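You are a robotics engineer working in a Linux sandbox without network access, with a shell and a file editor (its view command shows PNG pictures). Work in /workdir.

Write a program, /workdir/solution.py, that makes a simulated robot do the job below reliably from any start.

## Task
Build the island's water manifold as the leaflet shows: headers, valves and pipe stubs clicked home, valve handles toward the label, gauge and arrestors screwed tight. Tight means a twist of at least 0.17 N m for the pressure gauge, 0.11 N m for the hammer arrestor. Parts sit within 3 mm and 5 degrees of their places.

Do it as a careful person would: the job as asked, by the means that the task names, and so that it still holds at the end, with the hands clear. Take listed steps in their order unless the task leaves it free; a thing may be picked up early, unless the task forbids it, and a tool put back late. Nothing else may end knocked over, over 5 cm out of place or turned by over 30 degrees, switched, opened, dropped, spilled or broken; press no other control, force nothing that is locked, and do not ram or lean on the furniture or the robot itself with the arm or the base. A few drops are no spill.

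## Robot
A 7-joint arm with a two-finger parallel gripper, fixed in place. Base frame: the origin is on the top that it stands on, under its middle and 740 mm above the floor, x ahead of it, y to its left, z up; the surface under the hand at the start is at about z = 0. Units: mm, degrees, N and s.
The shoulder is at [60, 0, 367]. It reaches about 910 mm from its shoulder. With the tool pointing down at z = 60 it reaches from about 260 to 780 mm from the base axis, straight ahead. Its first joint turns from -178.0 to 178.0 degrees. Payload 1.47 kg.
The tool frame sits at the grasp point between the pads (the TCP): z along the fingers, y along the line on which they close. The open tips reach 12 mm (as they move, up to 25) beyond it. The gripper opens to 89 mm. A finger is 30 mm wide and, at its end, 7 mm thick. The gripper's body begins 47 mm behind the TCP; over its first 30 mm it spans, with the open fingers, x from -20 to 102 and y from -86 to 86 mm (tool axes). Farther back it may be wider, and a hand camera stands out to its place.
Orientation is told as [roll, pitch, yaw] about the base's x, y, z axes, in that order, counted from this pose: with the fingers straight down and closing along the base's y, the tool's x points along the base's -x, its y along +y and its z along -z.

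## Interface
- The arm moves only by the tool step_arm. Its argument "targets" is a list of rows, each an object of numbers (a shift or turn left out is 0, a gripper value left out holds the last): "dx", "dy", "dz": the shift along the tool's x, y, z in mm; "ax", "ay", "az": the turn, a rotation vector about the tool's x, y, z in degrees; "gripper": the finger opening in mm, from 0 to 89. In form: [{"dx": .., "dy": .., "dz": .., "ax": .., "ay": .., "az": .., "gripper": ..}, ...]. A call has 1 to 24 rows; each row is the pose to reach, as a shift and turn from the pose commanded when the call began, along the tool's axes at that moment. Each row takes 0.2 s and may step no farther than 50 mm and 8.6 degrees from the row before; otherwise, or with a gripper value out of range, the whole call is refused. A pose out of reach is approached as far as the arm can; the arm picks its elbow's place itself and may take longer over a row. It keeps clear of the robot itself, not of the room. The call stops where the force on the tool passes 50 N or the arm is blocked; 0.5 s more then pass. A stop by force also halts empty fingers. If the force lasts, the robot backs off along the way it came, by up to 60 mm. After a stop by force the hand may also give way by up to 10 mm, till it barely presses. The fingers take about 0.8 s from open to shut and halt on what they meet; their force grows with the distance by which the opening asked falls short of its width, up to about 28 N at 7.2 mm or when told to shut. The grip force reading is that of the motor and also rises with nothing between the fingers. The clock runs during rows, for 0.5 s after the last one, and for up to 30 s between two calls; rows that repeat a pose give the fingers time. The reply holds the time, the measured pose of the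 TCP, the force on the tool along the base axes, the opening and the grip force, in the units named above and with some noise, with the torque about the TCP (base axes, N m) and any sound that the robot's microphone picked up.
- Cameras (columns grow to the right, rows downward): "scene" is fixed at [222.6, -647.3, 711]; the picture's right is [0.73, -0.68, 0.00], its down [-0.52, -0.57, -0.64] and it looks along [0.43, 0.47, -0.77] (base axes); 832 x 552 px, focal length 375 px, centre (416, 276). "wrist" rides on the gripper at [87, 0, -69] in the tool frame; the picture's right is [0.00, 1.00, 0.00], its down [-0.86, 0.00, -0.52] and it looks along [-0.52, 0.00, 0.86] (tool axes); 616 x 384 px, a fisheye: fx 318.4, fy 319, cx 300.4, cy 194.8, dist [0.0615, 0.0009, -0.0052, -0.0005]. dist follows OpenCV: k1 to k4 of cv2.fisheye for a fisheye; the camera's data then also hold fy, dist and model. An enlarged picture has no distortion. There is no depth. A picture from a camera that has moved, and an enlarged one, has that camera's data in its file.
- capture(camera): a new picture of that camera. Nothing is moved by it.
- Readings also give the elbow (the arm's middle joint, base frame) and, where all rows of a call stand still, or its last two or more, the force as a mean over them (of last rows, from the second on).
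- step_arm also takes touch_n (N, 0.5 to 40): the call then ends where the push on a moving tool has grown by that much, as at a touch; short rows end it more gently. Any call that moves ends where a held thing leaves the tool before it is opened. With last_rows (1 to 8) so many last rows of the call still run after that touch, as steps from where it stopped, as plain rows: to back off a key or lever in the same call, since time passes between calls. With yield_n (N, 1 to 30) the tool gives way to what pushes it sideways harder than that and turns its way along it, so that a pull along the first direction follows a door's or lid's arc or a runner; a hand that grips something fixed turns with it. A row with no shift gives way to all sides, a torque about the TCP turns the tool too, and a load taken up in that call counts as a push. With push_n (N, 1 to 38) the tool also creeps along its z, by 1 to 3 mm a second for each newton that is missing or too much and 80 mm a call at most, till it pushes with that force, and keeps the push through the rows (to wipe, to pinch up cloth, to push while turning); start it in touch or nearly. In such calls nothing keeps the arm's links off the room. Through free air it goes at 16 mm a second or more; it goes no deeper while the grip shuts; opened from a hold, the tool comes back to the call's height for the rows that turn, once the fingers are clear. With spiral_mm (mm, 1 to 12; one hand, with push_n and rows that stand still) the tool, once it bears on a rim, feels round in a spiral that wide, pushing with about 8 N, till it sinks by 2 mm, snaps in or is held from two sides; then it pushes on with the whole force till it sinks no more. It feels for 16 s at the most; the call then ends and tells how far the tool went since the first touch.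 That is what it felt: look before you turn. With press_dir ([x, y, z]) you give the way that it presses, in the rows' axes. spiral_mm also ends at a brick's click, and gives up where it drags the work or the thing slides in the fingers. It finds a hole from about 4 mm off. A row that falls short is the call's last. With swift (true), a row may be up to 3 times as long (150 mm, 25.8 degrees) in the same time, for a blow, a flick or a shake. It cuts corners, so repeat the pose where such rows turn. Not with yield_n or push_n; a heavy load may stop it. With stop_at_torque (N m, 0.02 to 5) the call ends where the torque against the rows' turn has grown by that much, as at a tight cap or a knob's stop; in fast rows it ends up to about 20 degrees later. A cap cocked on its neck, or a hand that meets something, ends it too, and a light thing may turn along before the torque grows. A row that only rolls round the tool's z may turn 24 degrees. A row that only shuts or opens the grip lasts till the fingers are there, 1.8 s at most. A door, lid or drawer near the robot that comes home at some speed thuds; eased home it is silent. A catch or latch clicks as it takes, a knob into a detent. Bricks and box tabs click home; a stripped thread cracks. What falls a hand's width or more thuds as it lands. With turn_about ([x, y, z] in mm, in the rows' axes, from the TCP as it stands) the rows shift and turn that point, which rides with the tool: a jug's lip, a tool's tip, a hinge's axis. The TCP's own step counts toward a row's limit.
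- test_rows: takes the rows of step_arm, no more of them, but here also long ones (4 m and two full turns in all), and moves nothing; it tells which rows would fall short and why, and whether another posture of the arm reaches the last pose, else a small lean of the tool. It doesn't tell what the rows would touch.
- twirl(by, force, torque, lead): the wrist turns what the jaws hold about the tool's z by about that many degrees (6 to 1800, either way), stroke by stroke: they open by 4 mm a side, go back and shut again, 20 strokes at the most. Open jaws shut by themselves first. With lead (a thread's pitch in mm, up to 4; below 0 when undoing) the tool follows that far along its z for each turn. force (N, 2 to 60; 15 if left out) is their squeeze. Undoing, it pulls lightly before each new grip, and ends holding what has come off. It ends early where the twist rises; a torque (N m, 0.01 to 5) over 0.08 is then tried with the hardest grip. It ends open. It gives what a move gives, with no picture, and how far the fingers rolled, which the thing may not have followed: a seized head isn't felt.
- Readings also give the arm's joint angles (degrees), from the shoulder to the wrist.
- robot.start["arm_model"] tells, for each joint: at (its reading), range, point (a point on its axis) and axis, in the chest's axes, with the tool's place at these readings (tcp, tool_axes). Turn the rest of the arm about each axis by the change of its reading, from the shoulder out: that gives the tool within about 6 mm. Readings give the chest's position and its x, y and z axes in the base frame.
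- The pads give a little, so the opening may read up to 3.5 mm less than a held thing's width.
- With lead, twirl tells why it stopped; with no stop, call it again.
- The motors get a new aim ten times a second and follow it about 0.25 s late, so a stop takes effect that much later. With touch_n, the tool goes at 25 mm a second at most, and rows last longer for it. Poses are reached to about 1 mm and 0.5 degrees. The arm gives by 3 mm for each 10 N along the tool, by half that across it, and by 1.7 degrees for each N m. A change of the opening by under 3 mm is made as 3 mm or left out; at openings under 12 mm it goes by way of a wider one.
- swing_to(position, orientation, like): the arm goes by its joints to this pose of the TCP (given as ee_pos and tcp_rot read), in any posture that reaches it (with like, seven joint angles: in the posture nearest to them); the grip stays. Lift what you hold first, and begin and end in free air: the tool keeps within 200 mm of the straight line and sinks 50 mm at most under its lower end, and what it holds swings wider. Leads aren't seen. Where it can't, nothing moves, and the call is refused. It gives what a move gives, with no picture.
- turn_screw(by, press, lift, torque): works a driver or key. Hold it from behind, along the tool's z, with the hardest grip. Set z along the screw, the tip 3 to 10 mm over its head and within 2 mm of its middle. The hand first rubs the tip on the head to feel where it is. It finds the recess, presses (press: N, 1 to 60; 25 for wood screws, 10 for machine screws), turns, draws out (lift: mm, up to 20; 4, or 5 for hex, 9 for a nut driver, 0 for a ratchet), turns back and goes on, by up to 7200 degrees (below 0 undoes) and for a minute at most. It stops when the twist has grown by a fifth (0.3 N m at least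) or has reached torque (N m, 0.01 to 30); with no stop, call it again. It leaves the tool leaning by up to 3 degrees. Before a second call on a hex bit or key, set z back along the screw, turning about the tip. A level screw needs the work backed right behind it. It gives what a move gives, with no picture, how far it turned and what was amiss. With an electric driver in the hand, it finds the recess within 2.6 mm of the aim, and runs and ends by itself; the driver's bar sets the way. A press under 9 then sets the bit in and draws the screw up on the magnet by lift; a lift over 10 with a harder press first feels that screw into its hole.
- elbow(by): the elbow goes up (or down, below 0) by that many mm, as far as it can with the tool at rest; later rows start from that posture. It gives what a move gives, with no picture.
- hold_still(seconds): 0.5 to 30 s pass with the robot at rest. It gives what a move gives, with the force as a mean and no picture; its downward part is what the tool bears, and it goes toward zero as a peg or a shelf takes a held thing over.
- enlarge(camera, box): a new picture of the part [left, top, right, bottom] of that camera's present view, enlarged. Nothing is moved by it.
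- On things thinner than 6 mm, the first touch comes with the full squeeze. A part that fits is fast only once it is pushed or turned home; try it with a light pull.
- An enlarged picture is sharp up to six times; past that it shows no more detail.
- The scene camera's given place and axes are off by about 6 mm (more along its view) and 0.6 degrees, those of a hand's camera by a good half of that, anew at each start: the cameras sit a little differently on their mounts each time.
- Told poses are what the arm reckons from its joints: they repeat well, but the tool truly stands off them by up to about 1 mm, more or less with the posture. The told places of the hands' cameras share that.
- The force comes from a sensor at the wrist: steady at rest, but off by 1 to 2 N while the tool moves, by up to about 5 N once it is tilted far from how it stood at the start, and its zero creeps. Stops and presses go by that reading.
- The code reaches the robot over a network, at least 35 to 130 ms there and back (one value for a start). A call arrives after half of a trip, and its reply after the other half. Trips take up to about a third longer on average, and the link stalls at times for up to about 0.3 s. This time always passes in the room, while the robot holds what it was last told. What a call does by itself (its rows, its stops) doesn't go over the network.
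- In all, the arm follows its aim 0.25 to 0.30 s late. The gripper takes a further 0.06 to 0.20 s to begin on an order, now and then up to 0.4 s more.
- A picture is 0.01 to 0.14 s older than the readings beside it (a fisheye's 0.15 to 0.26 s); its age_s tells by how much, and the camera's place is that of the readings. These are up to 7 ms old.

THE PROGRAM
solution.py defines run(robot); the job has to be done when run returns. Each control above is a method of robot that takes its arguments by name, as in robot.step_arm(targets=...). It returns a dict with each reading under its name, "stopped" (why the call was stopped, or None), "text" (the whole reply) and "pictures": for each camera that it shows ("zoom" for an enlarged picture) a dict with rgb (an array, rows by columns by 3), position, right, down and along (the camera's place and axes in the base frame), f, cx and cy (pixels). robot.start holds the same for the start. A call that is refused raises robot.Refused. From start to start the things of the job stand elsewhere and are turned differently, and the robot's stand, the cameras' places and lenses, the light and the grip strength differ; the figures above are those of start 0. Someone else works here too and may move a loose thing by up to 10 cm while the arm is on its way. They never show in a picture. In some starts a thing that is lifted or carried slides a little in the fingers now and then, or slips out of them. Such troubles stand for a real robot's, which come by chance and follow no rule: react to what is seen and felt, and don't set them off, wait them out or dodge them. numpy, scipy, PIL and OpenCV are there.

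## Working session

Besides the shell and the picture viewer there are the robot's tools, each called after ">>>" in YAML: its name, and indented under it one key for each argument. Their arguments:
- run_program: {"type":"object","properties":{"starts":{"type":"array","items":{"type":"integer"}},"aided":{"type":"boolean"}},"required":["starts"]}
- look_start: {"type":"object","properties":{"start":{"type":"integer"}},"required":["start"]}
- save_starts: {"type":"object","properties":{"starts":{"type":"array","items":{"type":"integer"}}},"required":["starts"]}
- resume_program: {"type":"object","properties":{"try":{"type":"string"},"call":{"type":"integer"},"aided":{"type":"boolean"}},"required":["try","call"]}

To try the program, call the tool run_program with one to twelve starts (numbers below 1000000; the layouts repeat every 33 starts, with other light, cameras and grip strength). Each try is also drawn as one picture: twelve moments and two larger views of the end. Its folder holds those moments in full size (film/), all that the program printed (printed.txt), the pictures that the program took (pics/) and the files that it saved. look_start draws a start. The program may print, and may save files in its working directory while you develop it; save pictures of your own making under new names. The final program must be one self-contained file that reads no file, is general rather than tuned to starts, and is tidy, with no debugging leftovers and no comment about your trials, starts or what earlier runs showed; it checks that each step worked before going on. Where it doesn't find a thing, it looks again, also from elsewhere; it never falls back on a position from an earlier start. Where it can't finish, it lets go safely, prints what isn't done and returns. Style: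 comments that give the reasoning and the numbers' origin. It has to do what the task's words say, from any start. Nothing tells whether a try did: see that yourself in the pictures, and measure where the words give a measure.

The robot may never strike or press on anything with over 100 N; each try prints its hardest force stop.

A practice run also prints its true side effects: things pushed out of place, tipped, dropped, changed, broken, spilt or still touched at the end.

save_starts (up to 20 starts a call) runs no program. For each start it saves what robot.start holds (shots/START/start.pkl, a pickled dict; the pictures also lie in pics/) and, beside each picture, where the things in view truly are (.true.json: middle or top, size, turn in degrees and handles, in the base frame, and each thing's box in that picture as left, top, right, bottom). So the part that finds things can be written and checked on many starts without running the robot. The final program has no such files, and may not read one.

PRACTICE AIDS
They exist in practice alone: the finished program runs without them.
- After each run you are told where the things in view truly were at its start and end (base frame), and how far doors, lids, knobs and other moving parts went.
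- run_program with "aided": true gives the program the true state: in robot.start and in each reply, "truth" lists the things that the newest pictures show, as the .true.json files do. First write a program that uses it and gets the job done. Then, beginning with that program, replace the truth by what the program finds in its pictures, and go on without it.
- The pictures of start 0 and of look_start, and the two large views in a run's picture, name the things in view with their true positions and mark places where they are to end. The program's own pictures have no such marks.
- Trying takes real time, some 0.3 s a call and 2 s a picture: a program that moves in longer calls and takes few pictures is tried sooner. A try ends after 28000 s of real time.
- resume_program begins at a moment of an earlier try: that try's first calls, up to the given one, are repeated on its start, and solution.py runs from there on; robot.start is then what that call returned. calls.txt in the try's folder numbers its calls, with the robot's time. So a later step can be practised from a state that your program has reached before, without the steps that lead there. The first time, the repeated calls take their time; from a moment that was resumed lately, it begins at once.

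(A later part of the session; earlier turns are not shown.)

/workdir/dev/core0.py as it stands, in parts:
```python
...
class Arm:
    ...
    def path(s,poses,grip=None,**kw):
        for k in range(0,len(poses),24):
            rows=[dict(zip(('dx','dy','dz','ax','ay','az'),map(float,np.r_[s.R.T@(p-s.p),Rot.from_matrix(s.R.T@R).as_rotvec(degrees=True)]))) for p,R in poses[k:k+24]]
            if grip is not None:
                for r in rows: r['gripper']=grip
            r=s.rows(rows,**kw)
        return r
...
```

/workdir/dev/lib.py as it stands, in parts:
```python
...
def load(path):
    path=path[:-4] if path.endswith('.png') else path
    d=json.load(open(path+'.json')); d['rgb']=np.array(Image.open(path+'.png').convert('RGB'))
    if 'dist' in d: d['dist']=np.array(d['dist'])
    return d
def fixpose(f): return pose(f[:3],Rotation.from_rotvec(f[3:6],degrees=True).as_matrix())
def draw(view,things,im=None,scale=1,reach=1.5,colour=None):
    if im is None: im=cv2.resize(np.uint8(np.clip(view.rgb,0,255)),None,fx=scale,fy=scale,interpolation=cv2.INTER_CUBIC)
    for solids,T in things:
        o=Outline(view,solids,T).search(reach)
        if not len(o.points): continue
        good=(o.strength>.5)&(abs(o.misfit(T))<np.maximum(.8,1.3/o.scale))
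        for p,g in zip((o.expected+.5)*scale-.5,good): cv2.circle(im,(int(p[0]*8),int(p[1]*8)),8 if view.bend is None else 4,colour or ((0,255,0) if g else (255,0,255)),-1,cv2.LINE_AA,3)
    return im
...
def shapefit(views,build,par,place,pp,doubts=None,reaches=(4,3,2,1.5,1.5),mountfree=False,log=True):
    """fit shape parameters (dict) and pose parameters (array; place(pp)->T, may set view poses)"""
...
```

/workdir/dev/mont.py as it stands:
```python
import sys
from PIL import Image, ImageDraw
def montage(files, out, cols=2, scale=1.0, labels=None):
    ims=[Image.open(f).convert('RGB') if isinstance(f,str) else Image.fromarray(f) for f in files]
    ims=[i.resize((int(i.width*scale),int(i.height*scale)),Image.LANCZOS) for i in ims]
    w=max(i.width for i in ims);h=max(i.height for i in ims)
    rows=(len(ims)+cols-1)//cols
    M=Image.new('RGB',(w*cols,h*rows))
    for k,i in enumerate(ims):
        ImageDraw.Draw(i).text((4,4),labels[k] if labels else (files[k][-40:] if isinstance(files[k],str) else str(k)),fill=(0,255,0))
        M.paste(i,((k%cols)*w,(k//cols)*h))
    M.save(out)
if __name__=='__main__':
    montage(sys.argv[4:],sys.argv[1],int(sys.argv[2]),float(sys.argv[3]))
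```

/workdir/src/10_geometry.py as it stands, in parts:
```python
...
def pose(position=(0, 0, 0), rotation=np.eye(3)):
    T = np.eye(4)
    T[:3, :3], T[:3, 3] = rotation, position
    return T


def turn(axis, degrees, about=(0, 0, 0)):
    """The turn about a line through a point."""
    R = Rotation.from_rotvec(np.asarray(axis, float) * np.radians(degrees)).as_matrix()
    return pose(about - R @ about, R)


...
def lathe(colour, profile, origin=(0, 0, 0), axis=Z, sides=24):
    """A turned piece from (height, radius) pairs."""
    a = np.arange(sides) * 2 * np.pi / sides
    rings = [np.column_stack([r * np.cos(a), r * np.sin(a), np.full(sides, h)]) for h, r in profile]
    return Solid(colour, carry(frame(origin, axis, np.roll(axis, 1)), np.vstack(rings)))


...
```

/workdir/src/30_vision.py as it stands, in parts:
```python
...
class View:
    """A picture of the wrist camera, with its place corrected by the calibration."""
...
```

View /workdir/start0/pics/000_scene.png

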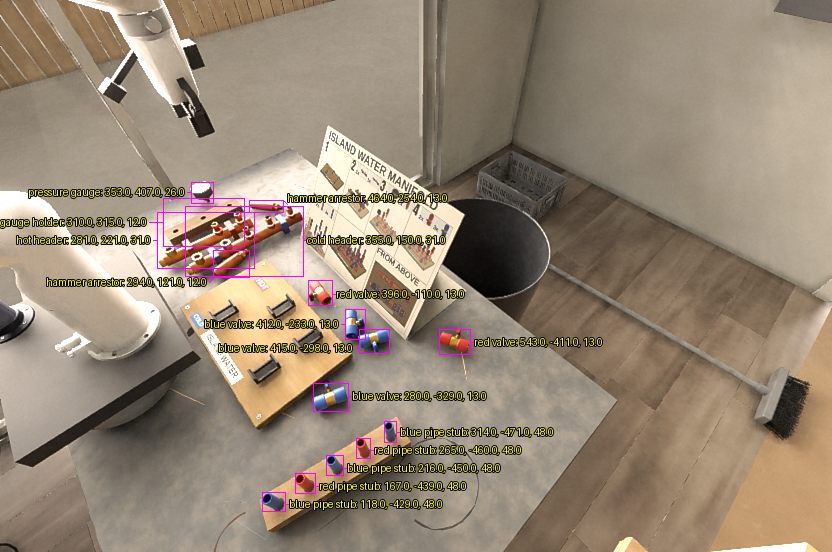

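```bash
cd /workdir && cat solution.py | tail -40; cat runs/008_start0/log.txt; ls runs; cat shots/0/pics/000_scene.true.json | python3 -c "
import json,sys
d=json.load(sys.stdin)
for t in d if isinstance(d,list) else d['things']: print(t)
"; cat /tmp/m.py
```

```text
        P,Rs,_,_=fk(q0+tt[:,None]*(q-q0)); poses=list(zip(P,Rs))
        for k in range(0,n,20): s.path(poses[k:k+20],grip)
        log('joint want',q.round(),'got',s.q.round(),'err',(s.p-p).round(1))
LOG=open('log.txt','w')
def log(*a): print(*a,file=LOG,flush=True)
def show(s,tag=''):
    r=s.last
    log(tag,{k:v for k,v in r.items() if k not in('text','truth','pictures','chest position','chest axes','arm_model','elbow','joint angles','gripper_force',"joints allow a turn about the tool's z of") and v is not None})
Arm.show=show
def truth(r,*names):
    for t in r.get('truth',[]):
        if any(n in t['name'] for n in names): log('   T',t['name'],t['centre'],t['yaw'],t['tilt'],t['foot_top_z'])
def scene(robot,P,half=50):
    cam=robot.start['pictures']['scene'] if 'scene' in robot.start['pictures'] else robot.capture(camera='scene')['pictures']['scene']
    d=np.array(P)-cam['position']; u,v=cam['cx']+cam['f']*(d@cam['right'])/(d@cam['along']),cam['cy']+cam['f']*(d@cam['down'])/(d@cam['along'])
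    return robot.enlarge(camera='scene',box=[int(u-half*1.5),int(v-half),int(u+half*1.5),int(v+half)])
def run(robot):
    a=Arm(robot)
    cam=robot.start['pictures']['scene']
    P=np.array([330,-250,230.]); d=unit(P-cam['position']); side=unit(np.cross(d,Z)); up=np.cross(side,d)
    for x,w in ((-d,89),(-d,30),(up,30)):
        R=tool(side,x); 
        if best_q(P,R) is None: log('none');continue
        a.joint(P+[0,0,100],R,w); a.go(P+[0,0,100],R,hold=3); a.show('hand'); scene(robot,P+[0,0,100]-side*110,75)
    for name,c,yaw,g,tgt in (('cold',[355,150],-2,10,[215,-204.5+96.5]),('hot',[281,221],-4,0,[315,-204.5+63.5])):
        p=np.r_[c,28]+az(yaw)*g; R=tool(-Z,az(yaw))
        a.joint(p+[0,0,200],R,50); a.go(p+[0,0,60],R,hold=2); a.go(p,R,step=20,hold=2); a.show('down')
        a.grip(0); a.show('grip'); a.go(p+[0,0,150],R,hold=3); a.show('lift')
        truth(robot.capture(camera='wrist'),name)
        R=tool(-Z,az(-90)); p=np.r_[tgt,28+18+45]+az(-90)*g
        a.joint(p+[0,0,90],R); a.go(p,R,hold=3); a.show('over')
        truth(robot.capture(camera='wrist'),name)
        a.go(p-[0,0,50],R,step=5,touch_n=4); a.show('touch')
        for f in (8,15,22,30,38):
            a.rows([{}]*5,push_n=f); a.show(f'push{f}')
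        truth(scene(robot,[265,-120,40]),name)
        a.go(a.p+[0,0,1],R); a.show('rest')
        a.go(a.p+[0,0,6],R,step=1,touch_n=6); a.show('pull')
        a.grip(55); a.go(a.p+[0,0,150],R)
        truth(scene(robot,[265,-120,40]),name)
joint want [-126.   35.   40.  169.  -70.  -74.   18.] got [-113.   30.   30.  168.  -68.  -81.   21.] err [-0.6  0.2 -0.3]
hand {'t': 10.6, 'ee_pos': [330.0, -250.0, 330.4], 'tcp_rot': [-90.3, 49.2, 74.3], 'force': [0.6, 0.3, -0.4], 'mean force': [0.77, 0.39, -0.28], 'torque': [-0.01, -0.06, -0.08], 'width': 88.7}
joint want [-126.   35.   40.  169.  -70.  -74.   18.] got [-114.   31.   31.  168.  -68.  -81.   21.] err [ 0.1  0.2 -0.9]
hand {'t': 13.5, 'ee_pos': [330.3, -249.6, 330.0], 'tcp_rot': [-89.9, 49.6, 75.1], 'force': [0.4, 0.3, -0.3], 'mean force': [0.59, 0.37, -0.19], 'torque': [-0.01, -0.05, -0.06], 'width': 29.5}
joint want [-126.   35.   40.  169.  -70.  -74.  -72.] got [-103.   28.   22.  168.  -67.  -86.  -66.] err [-0.1 -0.9  1. ]
hand {'t': 18.2, 'ee_pos': [330.8, -249.9, 329.9], 'tcp_rot': [89.8, 40.4, -105.7], 'force': [0.5, 0.3, -0.3], 'mean force': [0.51, 0.3, -0.29], 'torque': [-0.02, -0.05, -0.07], 'width': 29.5}
joint want [ 26. -16.   0. 152.   0.  45.  28.] got [-26. -27.  53. 151.  28.  50.   6.] err [-1.  -0.8 -0.7]
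down {'t': 27.8, 'ee_pos': [365.0, 149.7, 27.7], 'tcp_rot': [0.2, -0.1, 178.0], 'force': [-0.3, 0.2, 0.1], 'mean force': [-0.01, 0.05, -0.21], 'torque': [-0.03, -0.05, 0.0], 'width': 49.7}
grip {'t': 29.1, 'ee_pos': [364.7, 149.3, 28.0], 'tcp_rot': [0.0, -0.2, 178.0], 'force': [-0.2, -0.3, 0.1], 'mean force': [-0.27, -0.04, 0.47], 'torque': [-0.08, -0.1, -0.02], 'width': 28.1}
lift {'t': 31.4, 'ee_pos': [365.5, 150.0, 178.1], 'tcp_rot': [0.1, 0.1, 178.0], 'force': [0.0, 0.3, -4.5], 'mean force': [-0.37, 0.25, -3.65], 'torque': [-0.04, -0.01, -0.01], 'width': 28.1}
   T cold header [356.0, 151.0, 181.0] -2.0 0 [149.0, 213.0]
joint want [ 48. -34. -66. 158. 136. -47. -70.] got [-12. -55. -38. 179. -37.  56.  77.] err [-0.5  0.1 -0.2]
over {'t': 40.0, 'ee_pos': [215.0, -118.5, 91.3], 'tcp_rot': [-0.1, 0.3, 90.1], 'force': [0.0, 0.0, -4.4], 'mean force': [0.79, 0.14, -5.26], 'torque': [0.01, 0.0, 0.0], 'width': 28.1}
   T cold header [215.0, -109.0, 94.0] -90.0 1 [62.0, 127.0]
touch {'stopped': "stopped in row 10: the force on the tool changed by as much as was asked; the commanded pose now lies on the row's line, as far along as the tool got", 't': 42.6, 'ee_pos': [215.3, -118.0, 55.4], 'tcp_rot': [0.3, 0.0, 90.2], 'force': [0.0, 0.0, -4.4], 'torque': [0.0, 0.01, -0.01], 'width': 28.1, 'stopped in row 10': "the force on the tool changed by as much as was asked; the commanded pose now lies on the row's line, as far along as the tool got"}
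push8 {'t': 44.2, 'ee_pos': [215.2, -118.2, 54.3], 'tcp_rot': [0.3, 0.0, 90.0], 'force': [0.0, -0.7, -3.9], 'mean force': [-1.3, -0.11, 2.66], 'torque': [0.06, -0.03, -0.03], 'width': 28.1}
push15 {'t': 45.9, 'ee_pos': [215.4, -118.4, 53.5], 'tcp_rot': [0.3, 0.0, 90.2], 'force': [-1.7, -0.1, 4.4], 'mean force': [-2.73, -0.93, 9.35], 'torque': [-0.08, -0.11, -0.13], 'width': 28.1}
push22 {'t': 47.5, 'ee_pos': [215.4, -118.4, 53.4], 'tcp_rot': [0.3, 0.0, 90.1], 'force': [-4.8, -0.7, 18.2], 'mean force': [-3.78, -0.81, 17.27], 'torque': [-0.19, -0.08, 0.09], 'width': 28.1}
push30 {'t': 49.1, 'ee_pos': [215.5, -118.2, 53.1], 'tcp_rot': [0.3, 0.1, 90.1], 'force': [-5.1, -1.2, 27.7], 'mean force': [-4.68, -1.0, 24.52], 'torque': [-0.02, 0.07, 0.04], 'width': 28.1}
push38 {'t': 50.7, 'ee_pos': [215.4, -118.1, 48.8], 'tcp_rot': [0.2, 0.1, 90.1], 'force': [-5.6, -1.1, 28.4], 'mean force': [-5.23, -1.16, 28.05], 'torque': [-0.01, 0.02, -0.02], 'width': 28.1}
   T cold header [215.0, -109.0, 58.0] -90.0 0 [27.0, 89.0]
rest {'t': 51.6, 'ee_pos': [215.4, -118.1, 48.7], 'tcp_rot': [0.0, -0.1, 90.1], 'force': [-4.2, -0.9, 23.8], 'torque': [-0.08, 0.1, -0.04], 'width': 28.1}
pull {'stopped': "stopped in row 6: the force on the tool changed by as much as was asked; the commanded pose now lies on the row's line, as far along as the tool got", 't': 53.3, 'ee_pos': [215.2, -118.2, 48.8], 'tcp_rot': [-0.1, -0.2, 90.1], 'force': [0.1, -0.1, -4.1], 'torque': [-0.01, 0.0, 0.01], 'width': 28.1, 'stopped in row 6': "the force on the tool changed by as much as was asked; the commanded pose now lies on the row's line, as far along as the tool got"}
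   T cold header [215.0, -109.0, 58.0] -90.0 0 [27.0, 89.0]
joint want [ 45. -22.  -0. 157.   0.  46.  49.] got [ 79. -27. -35. 156. -20.  48.  64.] err [1.  0.  0.9]
down {'t': 62.9, 'ee_pos': [280.5, 221.2, 27.3], 'tcp_rot': [0.1, -0.1, 175.8], 'force': [-0.3, 0.1, 0.0], 'mean force': [-0.01, 0.3, -0.02], 'torque': [-0.01, -0.04, 0.0], 'width': 50.4}
grip {'t': 64.1, 'ee_pos': [280.4, 221.1, 27.4], 'tcp_rot': [0.1, -0.1, 175.8], 'force': [0.0, 0.4, 0.9], 'mean force': [-0.25, 0.23, 0.44], 'torque': [-0.08, 0.17, 0.0], 'width': 28.1}
lift {'t': 66.2, 'ee_pos': [280.4, 220.6, 177.7], 'tcp_rot': [-0.1, 0.1, 176.1], 'force': [-0.1, 0.0, -3.2], 'mean force': [-0.39, -0.27, -2.69], 'torque': [0.0, 0.01, 0.0], 'width': 28.1}
   T hot header [281.0, 220.0, 182.0] -4.0 0 [150.0, 213.0]
joint want [-29. -19.   0. 164.   0.  36.  61.] got [ 24. -33. -59. 161. -41.  45.  91.] err [0.5 0.  1.1]
over {'t': 71.5, 'ee_pos': [314.8, -140.3, 91.1], 'tcp_rot': [0.1, -0.2, 90.1], 'force': [-0.4, 0.0, -3.0], 'mean force': [-0.13, -0.1, -3.31], 'torque': [0.03, -0.06, 0.0], 'width': 28.1}
   T hot header [315.0, -141.0, 95.0] -90.0 0 [64.0, 126.0]
touch {'stopped': "stopped in row 10: the force on the tool changed by as much as was asked; the commanded pose now lies on the row's line, as far along as the tool got", 't': 74.1, 'ee_pos': [315.3, -141.4, 53.3], 'tcp_rot': [0.1, 0.4, 90.1], 'force': [-0.3, 1.3, -2.4], 'torque': [0.03, -0.03, 0.01], 'width': 28.1, 'stopped in row 10': "the force on the tool changed by as much as was asked; the commanded pose now lies on the row's line, as far along as the tool got"}
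push8 {'t': 75.8, 'ee_pos': [315.2, -140.3, 49.4], 'tcp_rot': [0.0, 0.4, 90.1], 'force': [-0.5, 3.6, 5.9], 'mean force': [-1.43, 3.17, 3.88], 'torque': [0.2, -0.08, -0.09], 'width': 28.1}
push15 {'t': 77.4, 'ee_pos': [315.2, -140.3, 49.2], 'tcp_rot': [-0.1, 0.4, 90.2], 'force': [-3.6, 3.6, 10.1], 'mean force': [-3.06, 4.89, 10.9], 'torque': [0.29, 0.06, -0.1], 'width': 28.1}
push22 {'t': 79.0, 'ee_pos': [315.4, -140.4, 49.0], 'tcp_rot': [-0.1, 0.4, 90.1], 'force': [-3.6, 5.4, 17.8], 'mean force': [-4.39, 5.43, 18.7], 'torque': [0.07, 0.06, -0.05], 'width': 28.1}
push30 {'t': 80.6, 'ee_pos': [315.1, -139.8, 47.7], 'tcp_rot': [0.1, 0.5, 90.1], 'force': [-6.3, 6.6, 26.1], 'mean force': [-6.03, 6.22, 25.28], 'torque': [0.0, 0.07, -0.06], 'width': 28.1, 'heard': 'snap'}
push38 {'t': 82.2, 'ee_pos': [315.1, -140.8, 43.1], 'tcp_rot': [0.0, 0.6, 90.1], 'force': [-8.2, 4.4, 33.3], 'mean force': [-6.6, 5.1, 29.35], 'torque': [0.07, 0.05, -0.04], 'width': 28.1}
   T hot header [315.0, -140.0, 52.0] -90.0 0 [21.0, 83.0]
rest {'t': 83.1, 'ee_pos': [315.1, -140.8, 43.0], 'tcp_rot': [0.0, 0.3, 90.2], 'force': [-7.3, 4.6, 27.8], 'torque': [-0.14, 0.08, -0.06], 'width': 28.1}
pull {'t': 85.0, 'ee_pos': [315.1, -140.8, 43.0], 'tcp_rot': [0.0, 0.1, 90.1], 'force': [-2.8, 3.0, 1.6], 'torque': [-0.33, -0.03, 0.2], 'width': 28.1}
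   T hot header [315.0, -140.0, 52.0] -90.0 0 [21.0, 83.0]
002_start1
004_start0
005_start0
006_start0
007_start100
007_start101
007_start102
007_start103
007_start106
007_start108
007_start109
007_start111
007_start116
007_start119
007_start120
007_start121
008_start0
{'name': 'cold header', 'centre': [355.0, 150.0, 31.0], 'size': [308.0, 40.0, 62.0], 'yaw': -2.0, 'tilt': 0, 'foot_top_z': [0.0, 62.0], 'box': [185, 206, 303, 276]}
{'name': 'hot header', 'centre': [281.0, 221.0, 31.0], 'size': [236.0, 40.0, 62.0], 'yaw': -4.0, 'tilt': 0, 'foot_top_z': [0.0, 62.0], 'box': [157, 212, 254, 268]}
{'name': 'hammer arrestor', 'centre': [294.0, 121.0, 12.0], 'size': [25.0, 25.0, 98.0], 'yaw': -80.0, 'tilt': 90, 'foot_top_z': [-6.0, 30.0], 'box': [213, 250, 249, 277]}
{'name': 'hammer arrestor', 'centre': [464.0, 254.0, 13.0], 'size': [25.0, 25.0, 98.0], 'yaw': -53.0, 'tilt': 90, 'foot_top_z': [0.0, 25.0], 'box': [249, 200, 283, 212]}
{'name': 'pressure gauge', 'centre': [353.0, 407.0, 26.0], 'size': [50.0, 50.0, 51.0], 'yaw': -11.0, 'tilt': 0, 'foot_top_z': [0.0, 51.0], 'box': [191, 182, 213, 203]}
{'name': 'blue valve', 'centre': [415.0, -298.0, 13.0], 'size': [28.0, 40.0, 60.0], 'yaw': 64.0, 'tilt': 90, 'foot_top_z': [-2.0, 29.0], 'box': [359, 329, 389, 353]}
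{'name': 'blue valve', 'centre': [280.0, -329.0, 13.0], 'size': [28.0, 40.0, 60.0], 'yaw': -110.0, 'tilt': 90, 'foot_top_z': [-2.0, 29.0], 'box': [313, 383, 348, 411]}
{'name': 'blue valve', 'centre': [412.0, -233.0, 13.0], 'size': [28.0, 40.0, 60.0], 'yaw': 144.0, 'tilt': 90, 'foot_top_z': [-2.0, 29.0], 'box': [345, 309, 365, 339]}
{'name': 'red valve', 'centre': [543.0, -411.0, 13.0], 'size': [28.0, 40.0, 60.0], 'yaw': -157.0, 'tilt': 90, 'foot_top_z': [-2.0, 29.0], 'box': [439, 329, 470, 354]}
{'name': 'red valve', 'centre': [396.0, -110.0, 13.0], 'size': [28.0, 40.0, 60.0], 'yaw': -5.0, 'tilt': 90, 'foot_top_z': [-2.0, 29.0], 'box': [308, 280, 332, 305]}
{'name': 'blue pipe stub', 'centre': [118.0, -429.0, 48.0], 'size': [16.0, 16.0, 80.0], 'yaw': -102.0, 'tilt': 0, 'foot_top_z': [8.0, 88.0], 'box': [262, 492, 285, 511]}
{'name': 'blue pipe stub', 'centre': [216.0, -450.0, 48.0], 'size': [16.0, 16.0, 80.0], 'yaw': -102.0, 'tilt': 0, 'foot_top_z': [8.0, 88.0], 'box': [326, 455, 343, 475]}
{'name': 'blue pipe stub', 'centre': [314.0, -471.0, 48.0], 'size': [16.0, 16.0, 80.0], 'yaw': -102.0, 'tilt': 0, 'foot_top_z': [8.0, 88.0], 'box': [384, 421, 396, 442]}
{'name': 'red pipe stub', 'centre': [167.0, -439.0, 48.0], 'size': [16.0, 16.0, 80.0], 'yaw': -102.0, 'tilt': 0, 'foot_top_z': [8.0, 88.0], 'box': [295, 473, 315, 493]}
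{'name': 'red pipe stub', 'centre': [265.0, -460.0, 48.0], 'size': [16.0, 16.0, 80.0], 'yaw': -102.0, 'tilt': 0, 'foot_top_z': [8.0, 88.0], 'box': [356, 438, 370, 458]}
{'name': 'gauge holder', 'centre': [310.0, 315.0, 12.0], 'size': [44.0, 200.0, 24.0], 'yaw': -90.0, 'tilt': 0, 'foot_top_z': [0.0, 24.0], 'box': [163, 198, 244, 246]}
import sys; sys.path.insert(0,'dev')
from lib import *
P='runs/006_start0/pics/'; grey=np.array([1.04,1.0,.94])
vs=[View(load(P+n),grey=grey) for n in ('025_wrist','026_zoom','030_wrist','031_zoom','035_wrist','036_zoom','040_wrist','041_zoom','044_wrist','045_zoom','049_wrist','050_zoom')]
c0=[v.centre.copy() for v in vs]
def build(p):
    S=[box('wood',(-p['L'],p['L']),(-p['W'],p['W']),(-18,0))]
    for c,k in (('white','l'),('blue','c'),('red','h')):
        S.append(box(c,(p[k+'x']-p[k+'w'],p[k+'x']+p[k+'w']),(p[k+'y']-p[k+'h'],p[k+'y']+p[k+'h']),(0,.3)))
    for x,y in ((p['x1'],p['y1']),(p['x2'],p['y1']),(p['x3'],p['y2']),(p['x4'],p['y2'])):
        xs=(x-p['cl'],x+p['cl'])
        S.append(box('black',xs,(y-p['cW'],y+p['cW']),(0,p['e'])))
        for s in(-1,1): S.append(Solid('black',[(a,y+s*b,c) for a in xs for b,c in ((p['cW'],0),(p['cW'],p['H']),(p['cW']-3.5,p['H']),(20.5,p['H']-6),(20.5,0))]))
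    return S
def place(q):
    for v,c in zip(vs,c0): v.pose=v.told@fixpose(q[4:10]); v.centre=c+(q[10:12] if v.bend is not None else 0)
    return pose([q[0],q[1],q[2]])@turn(Z,q[3])
par=dict(L=170,W=105,lx=-8.5,ly=-93,lw=75,lh=12,cx=-123.5,cy=-93,cw=22.5,ch=10,hx=-117.5,hy=58,hw=21,hh=10,x1=-97,x2=84.5,x3=-24,x4=84.5,y1=-41.4,y2=58,cl=13,cW=27,H=26,e=10)
S,T,q=shapefit(vs,build,par,place,np.r_[256.4,-120.4,18.3,-89.85,np.load('dev/fix0.npy'),0,0],reaches=(4,3,2,1.5,1.5,1.2))
np.save('dev/fix0b.npy',q[4:10])
montage([draw(v,[(S,T)]) for v in (vs[3],vs[11],vs[4])],'/tmp/a.png',3)
```

```bash
cd /workdir && sed -i "s/(-p\['L'\],p\['L'\])/(-p['L0'],p['L'])/; s/par=dict(L=170,/par=dict(L0=186,L=172,/; s/W=105/W=108/; s/x1=-97,x2=84.5,x3=-24,x4=84.5,y1=-41.4,y2=58/x1=-96.2,x2=88,x3=-21.7,x4=88,y1=-40.5,y2=60/; s/lx=-8.5,ly=-93/lx=-7.8,ly=-92/; s/cy=-93/cy=-92/; s/hx=-117.5,hy=58,hw=21/hx=-119.4,hy=60,hw=22.5/; s/256.4,-120.4,18.3,-89.85/254.9,-118.7,17.8,-89.94/; s/reaches=(4,3,2/reaches=(10,6,4,3,2/" /tmp/m.py && time python3 /tmp/m.py
```

```text
{'L0': 187.76, 'L': 172.24, 'W': 107.82, 'lx': -7.59, 'ly': -91.85, 'lw': 75.55, 'lh': 12.15, 'cx': -123.42, 'cy': -91.83, 'cw': 22.73, 'ch': 10.02, 'hx': -119.21, 'hy': 60.11, 'hw': 22.46, 'hh': 9.92, 'x1': -96.0, 'x2': 88.13, 'x3': -21.55, 'x4': 88.22, 'y1': -40.51, 'y2': 60.19, 'cl': 13.38, 'cW': 27.01, 'H': 24.15, 'e': 9.54} [ 254.94 -118.48   17.79  -89.96    0.89    1.23   -4.72    0.14   -0.23   -0.22   -0.19   -0.28] support 0.78 med 0.135
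real	0m7.595s
user	0m10.434s
sys	0m0.175s
```

View /tmp/a.png

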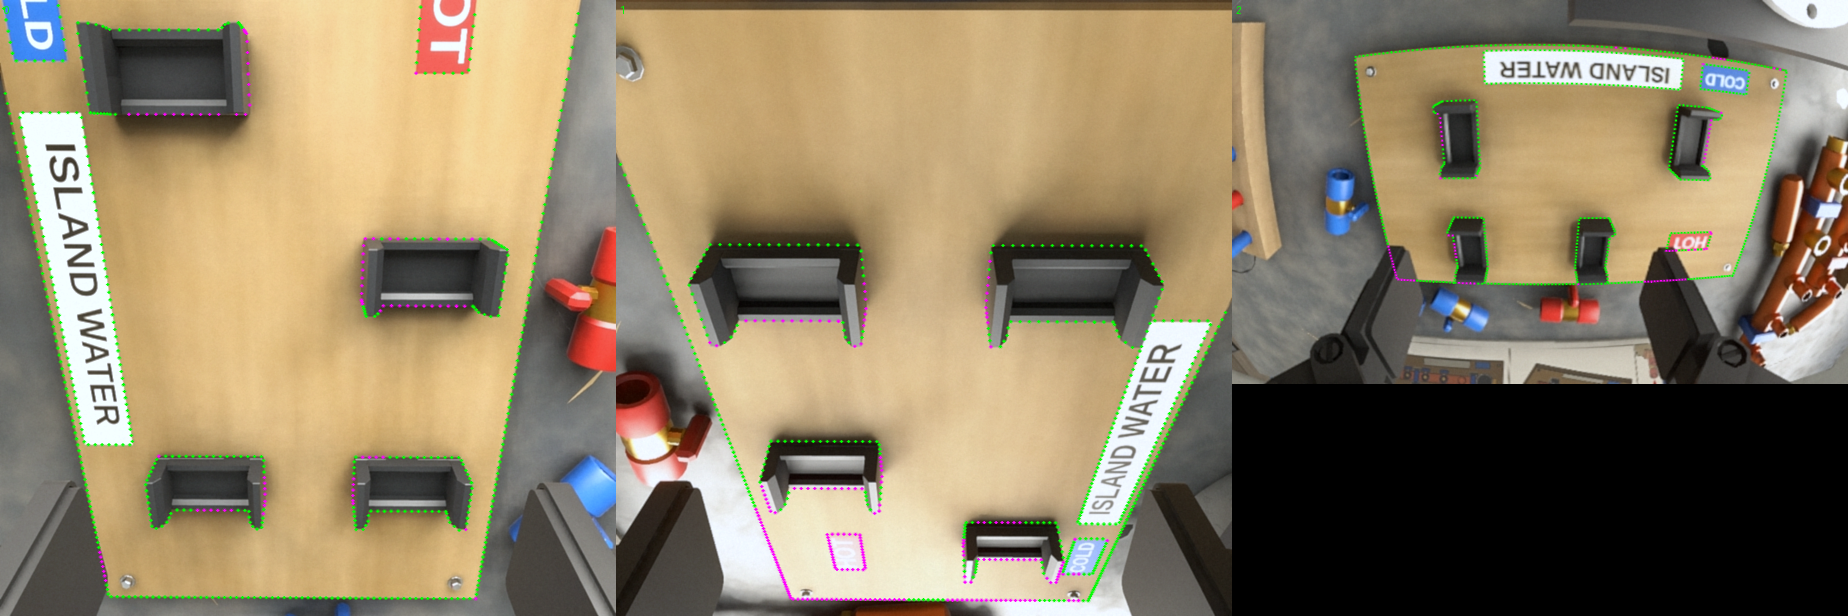

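```bash
cd /workdir && python3 - <<'E'
import json,glob,collections
c=collections.Counter()
for f in glob.glob('shots/*/pics/*.true.json'):
    d=json.load(open(f))
    for t in d if isinstance(d,list) else d['things']: c[(t['name'],tuple(t['size']))]+=1
for k in sorted(c): print(k,c[k])
E
ls runs/006_start0/pics | grep png | sed -n 50,130p | tr '\n' ' '
cd runs/006_start0/pics; python3 /workdir/dev/mont.py /tmp/a.png 3 1 055_zoom.png 060_zoom.png 065_zoom.png 070_zoom.png 075_zoom.png 079_zoom.png
```

```text
('blue pipe stub', (16.0, 16.0, 80.0)) 228
('blue valve', (28.0, 40.0, 60.0)) 226
('cold header', (308.0, 40.0, 62.0)) 76
('gauge holder', (44.0, 200.0, 24.0)) 4
('hammer arrestor', (25.0, 25.0, 98.0)) 152
('hot header', (236.0, 40.0, 62.0)) 76
('manifold leaflet', (420.0, 193.0, 265.0)) 54
('pipe holder', (50.0, 250.0, 30.0)) 20
('pressure gauge', (50.0, 50.0, 51.0)) 76
('red pipe stub', (16.0, 16.0, 80.0)) 152
('red valve', (28.0, 40.0, 60.0)) 152
```

View /tmp/a.png

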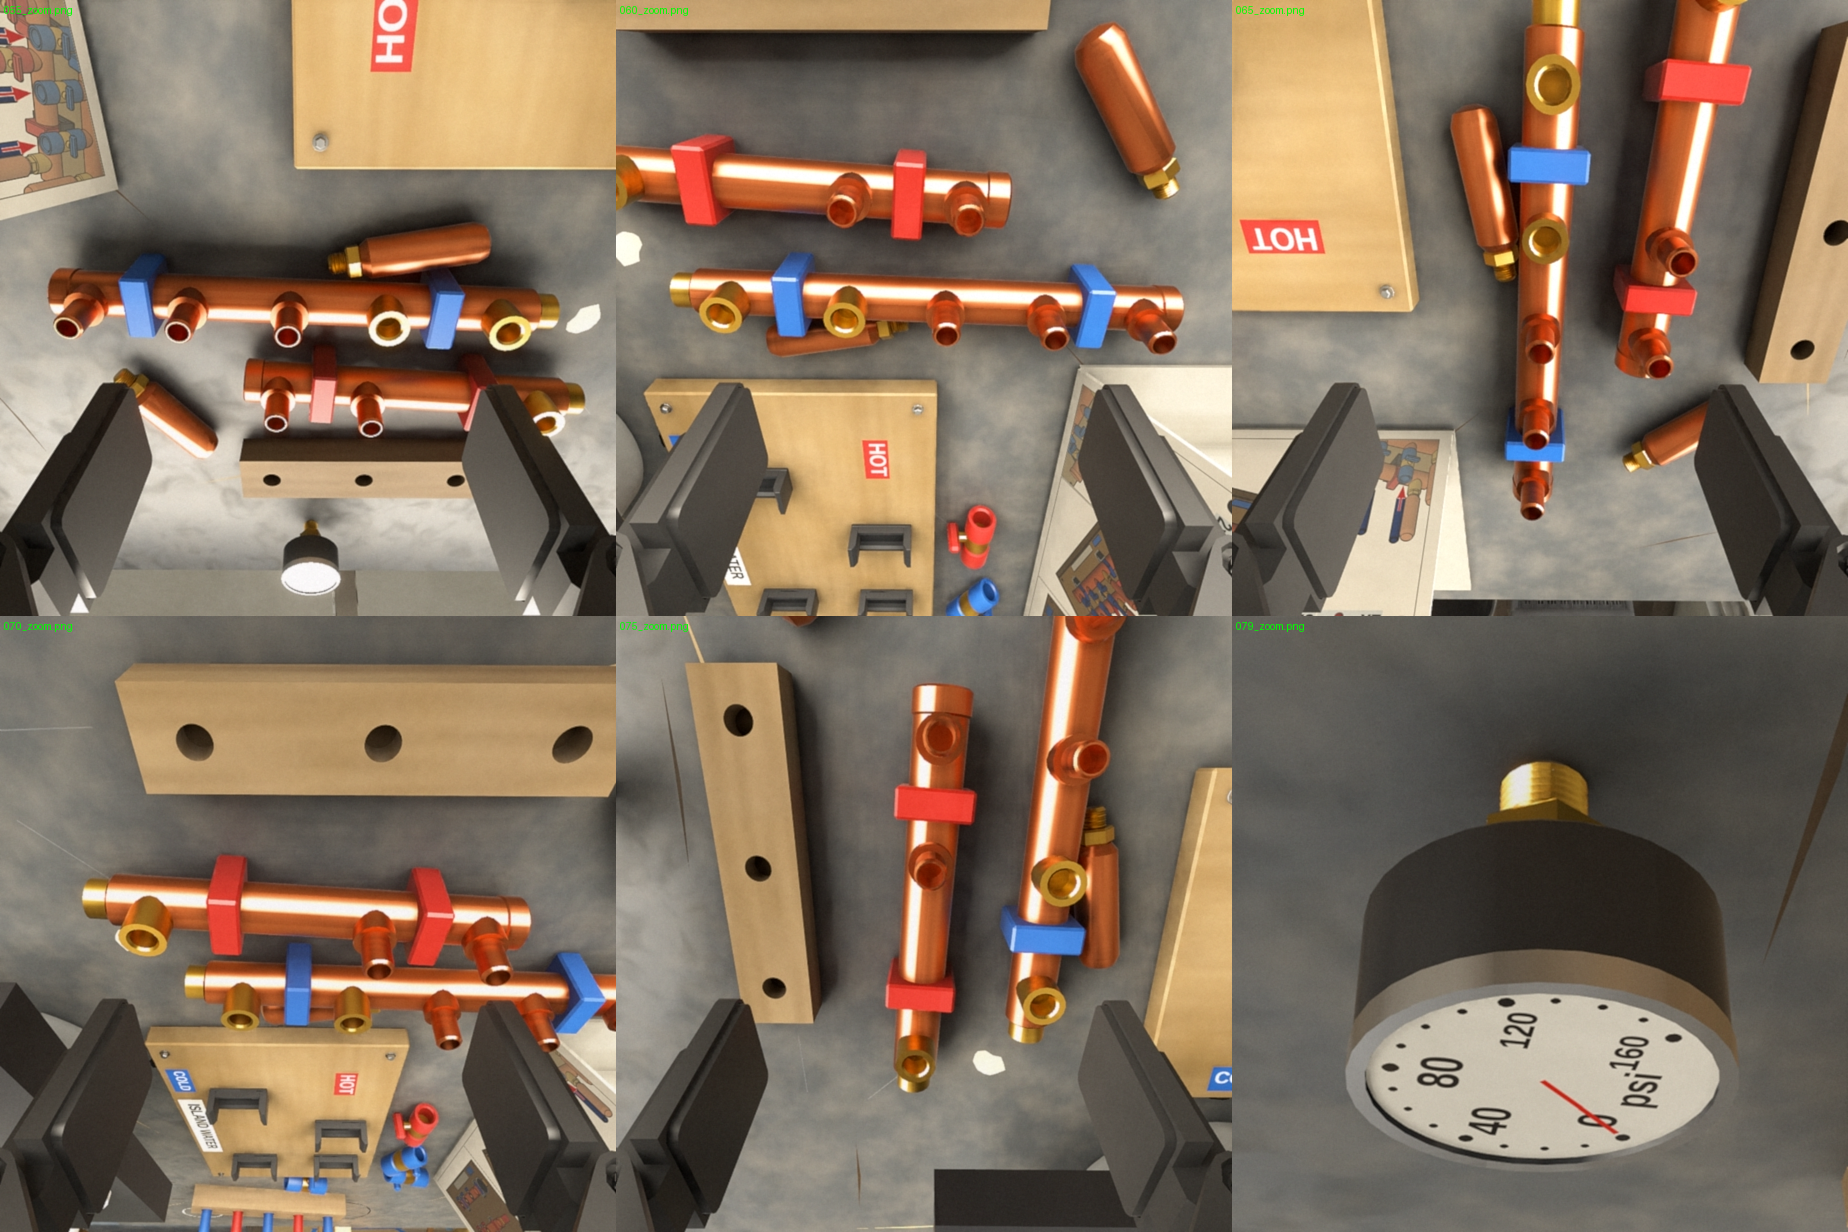

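```bash
cd /workdir && cat > /tmp/h.py <<'E'
import sys; sys.path.insert(0,'dev')
from lib import *
P='runs/006_start0/pics/'; grey=np.array([1.04,1.0,.94]); fix=np.load('dev/fix0b.npy')
V=lambda *ns:[View(load(P+n+'_zoom'),fixpose(fix),grey=grey) for n in ns]
def header(col,half,nports,nsp):
  def build(p):
    S=[lathe('copper',[(-half+p['inl'],p['r']),(half-p['cap'],p['r'])],axis=X),lathe('copper',[(half-p['cap'],p['rc']),(half,p['rc'])],axis=X),lathe('brass',[(-half,p['ri']),(-half+p['inl'],p['ri'])],axis=X)]
    for k in ('c1','c2'): S.append(box(col,(p[k]-p['cl'],p[k]+p['cl']),(-p['cw'],p['cw']),(-20,p['ct'])))
    for i in range(nports): S.append(lathe('brass',[(10,p['rp']),(p['hp'],p['rp'])],(p[f'p{i}'],0,0)))
    for i in range(nsp):
        S.append(lathe('copper',[(10,p['rb']),(p['hb'],p['rb'])],(p[f's{i}'],0,0)))
        S.append(lathe('copper',[(p['hb'],p['rs']),(42,p['rs'])],(p[f's{i}'],0,0)))
    return S
  return build
com=dict(inl=12,r=14.3,cap=10,rc=16,ri=12,cl=7,cw=20,ct=20,rp=11,hp=29,rb=11,hb=22,rs=8)
place=lambda q: pose(q[:3])@turn(Z,q[3])
vs=V('055','060','065','070','075')
S,T,q=shapefit(vs,header('blue',154,2,3),dict(com,c1=-84,c2=98,p0=-116,p1=-47,s0=11,s1=68,s2=125),place,np.r_[355,150,20,-2.],reaches=(5,4,3,2,1.5,1.2))
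S2,T2,q=shapefit(vs,header('red',118,1,2),dict(com,c1=-45,c2=64,p0=-84,s0=35,s1=92),place,np.r_[281,221,20,-4.],reaches=(5,4,3,2,1.5,1.2))
montage([draw(v,[(S,T),(S2,T2)]) for v in (vs[1],vs[3],vs[4])],'/tmp/a.png',3)
E
time python3 /tmp/h.py
```

```text
{'inl': 12.84, 'r': 14.14, 'cap': 8.32, 'rc': 15.49, 'ri': 10.85, 'cl': 7.63, 'cw': 19.69, 'ct': 18.4, 'rp': 11.77, 'hp': 29.32, 'rb': 10.18, 'hb': 22.5, 'rs': 6.57, 'c1': -81.71, 'c2': 101.8, 'p0': -117.06, 'p1': -46.77, 's0': 10.79, 's1': 70.4, 's2': 130.87} [354.88 149.26  21.16  -2.39] support 0.79 med 0.256
{'inl': 12.38, 'r': 14.22, 'cap': 10.7, 'rc': 14.91, 'ri': 11.09, 'cl': 7.66, 'cw': 19.83, 'ct': 18.12, 'rp': 11.42, 'hp': 29.63, 'rb': 11.73, 'hb': 20.95, 'rs': 7.4, 'c1': -44.88, 'c2': 64.6, 'p0': -83.96, 's0': 34.51, 's1': 94.85} [280.95 220.44  21.29  -3.98] support 0.82 med 0.251
real	0m3.903s
user	0m6.086s
sys	0m0.100s
```

View /tmp/a.png

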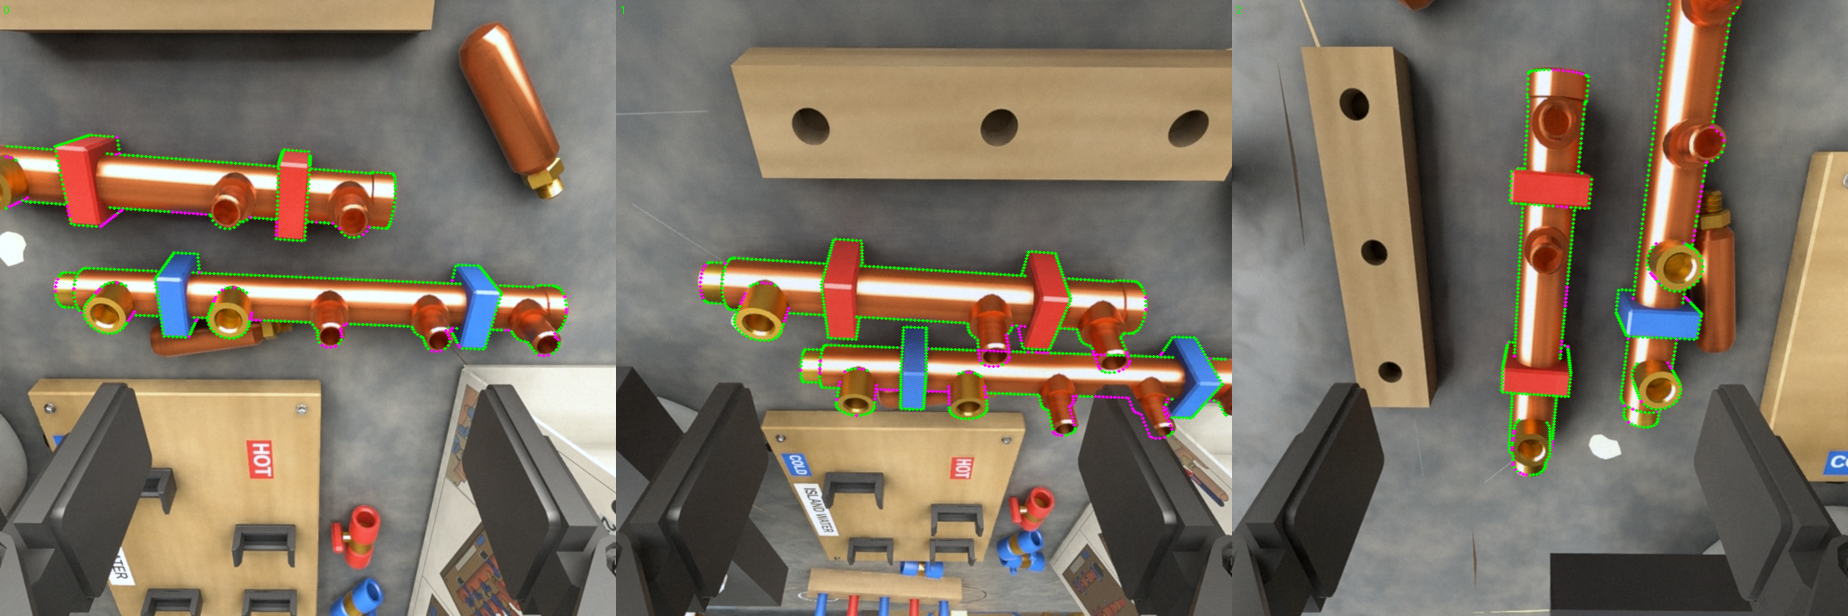

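```bash
cd /workdir/runs/006_start0/pics; ls | grep png | sed -n 20,80p | tr '\n' ' '; python3 /workdir/dev/mont.py /tmp/a.png 3 1 084_zoom.png 089_zoom.png 095_zoom.png 100_zoom.png 105_zoom.png 110_zoom.png
```

```text
041_zoom.png 044_wrist.png 045_zoom.png 049_wrist.png 050_zoom.png 055_zoom.png 060_zoom.png 065_zoom.png 070_zoom.png 075_zoom.png 079_zoom.png 084_zoom.png 089_zoom.png 095_zoom.png 100_zoom.png 105_zoom.png 110_zoom.png 115_zoom.png 
```

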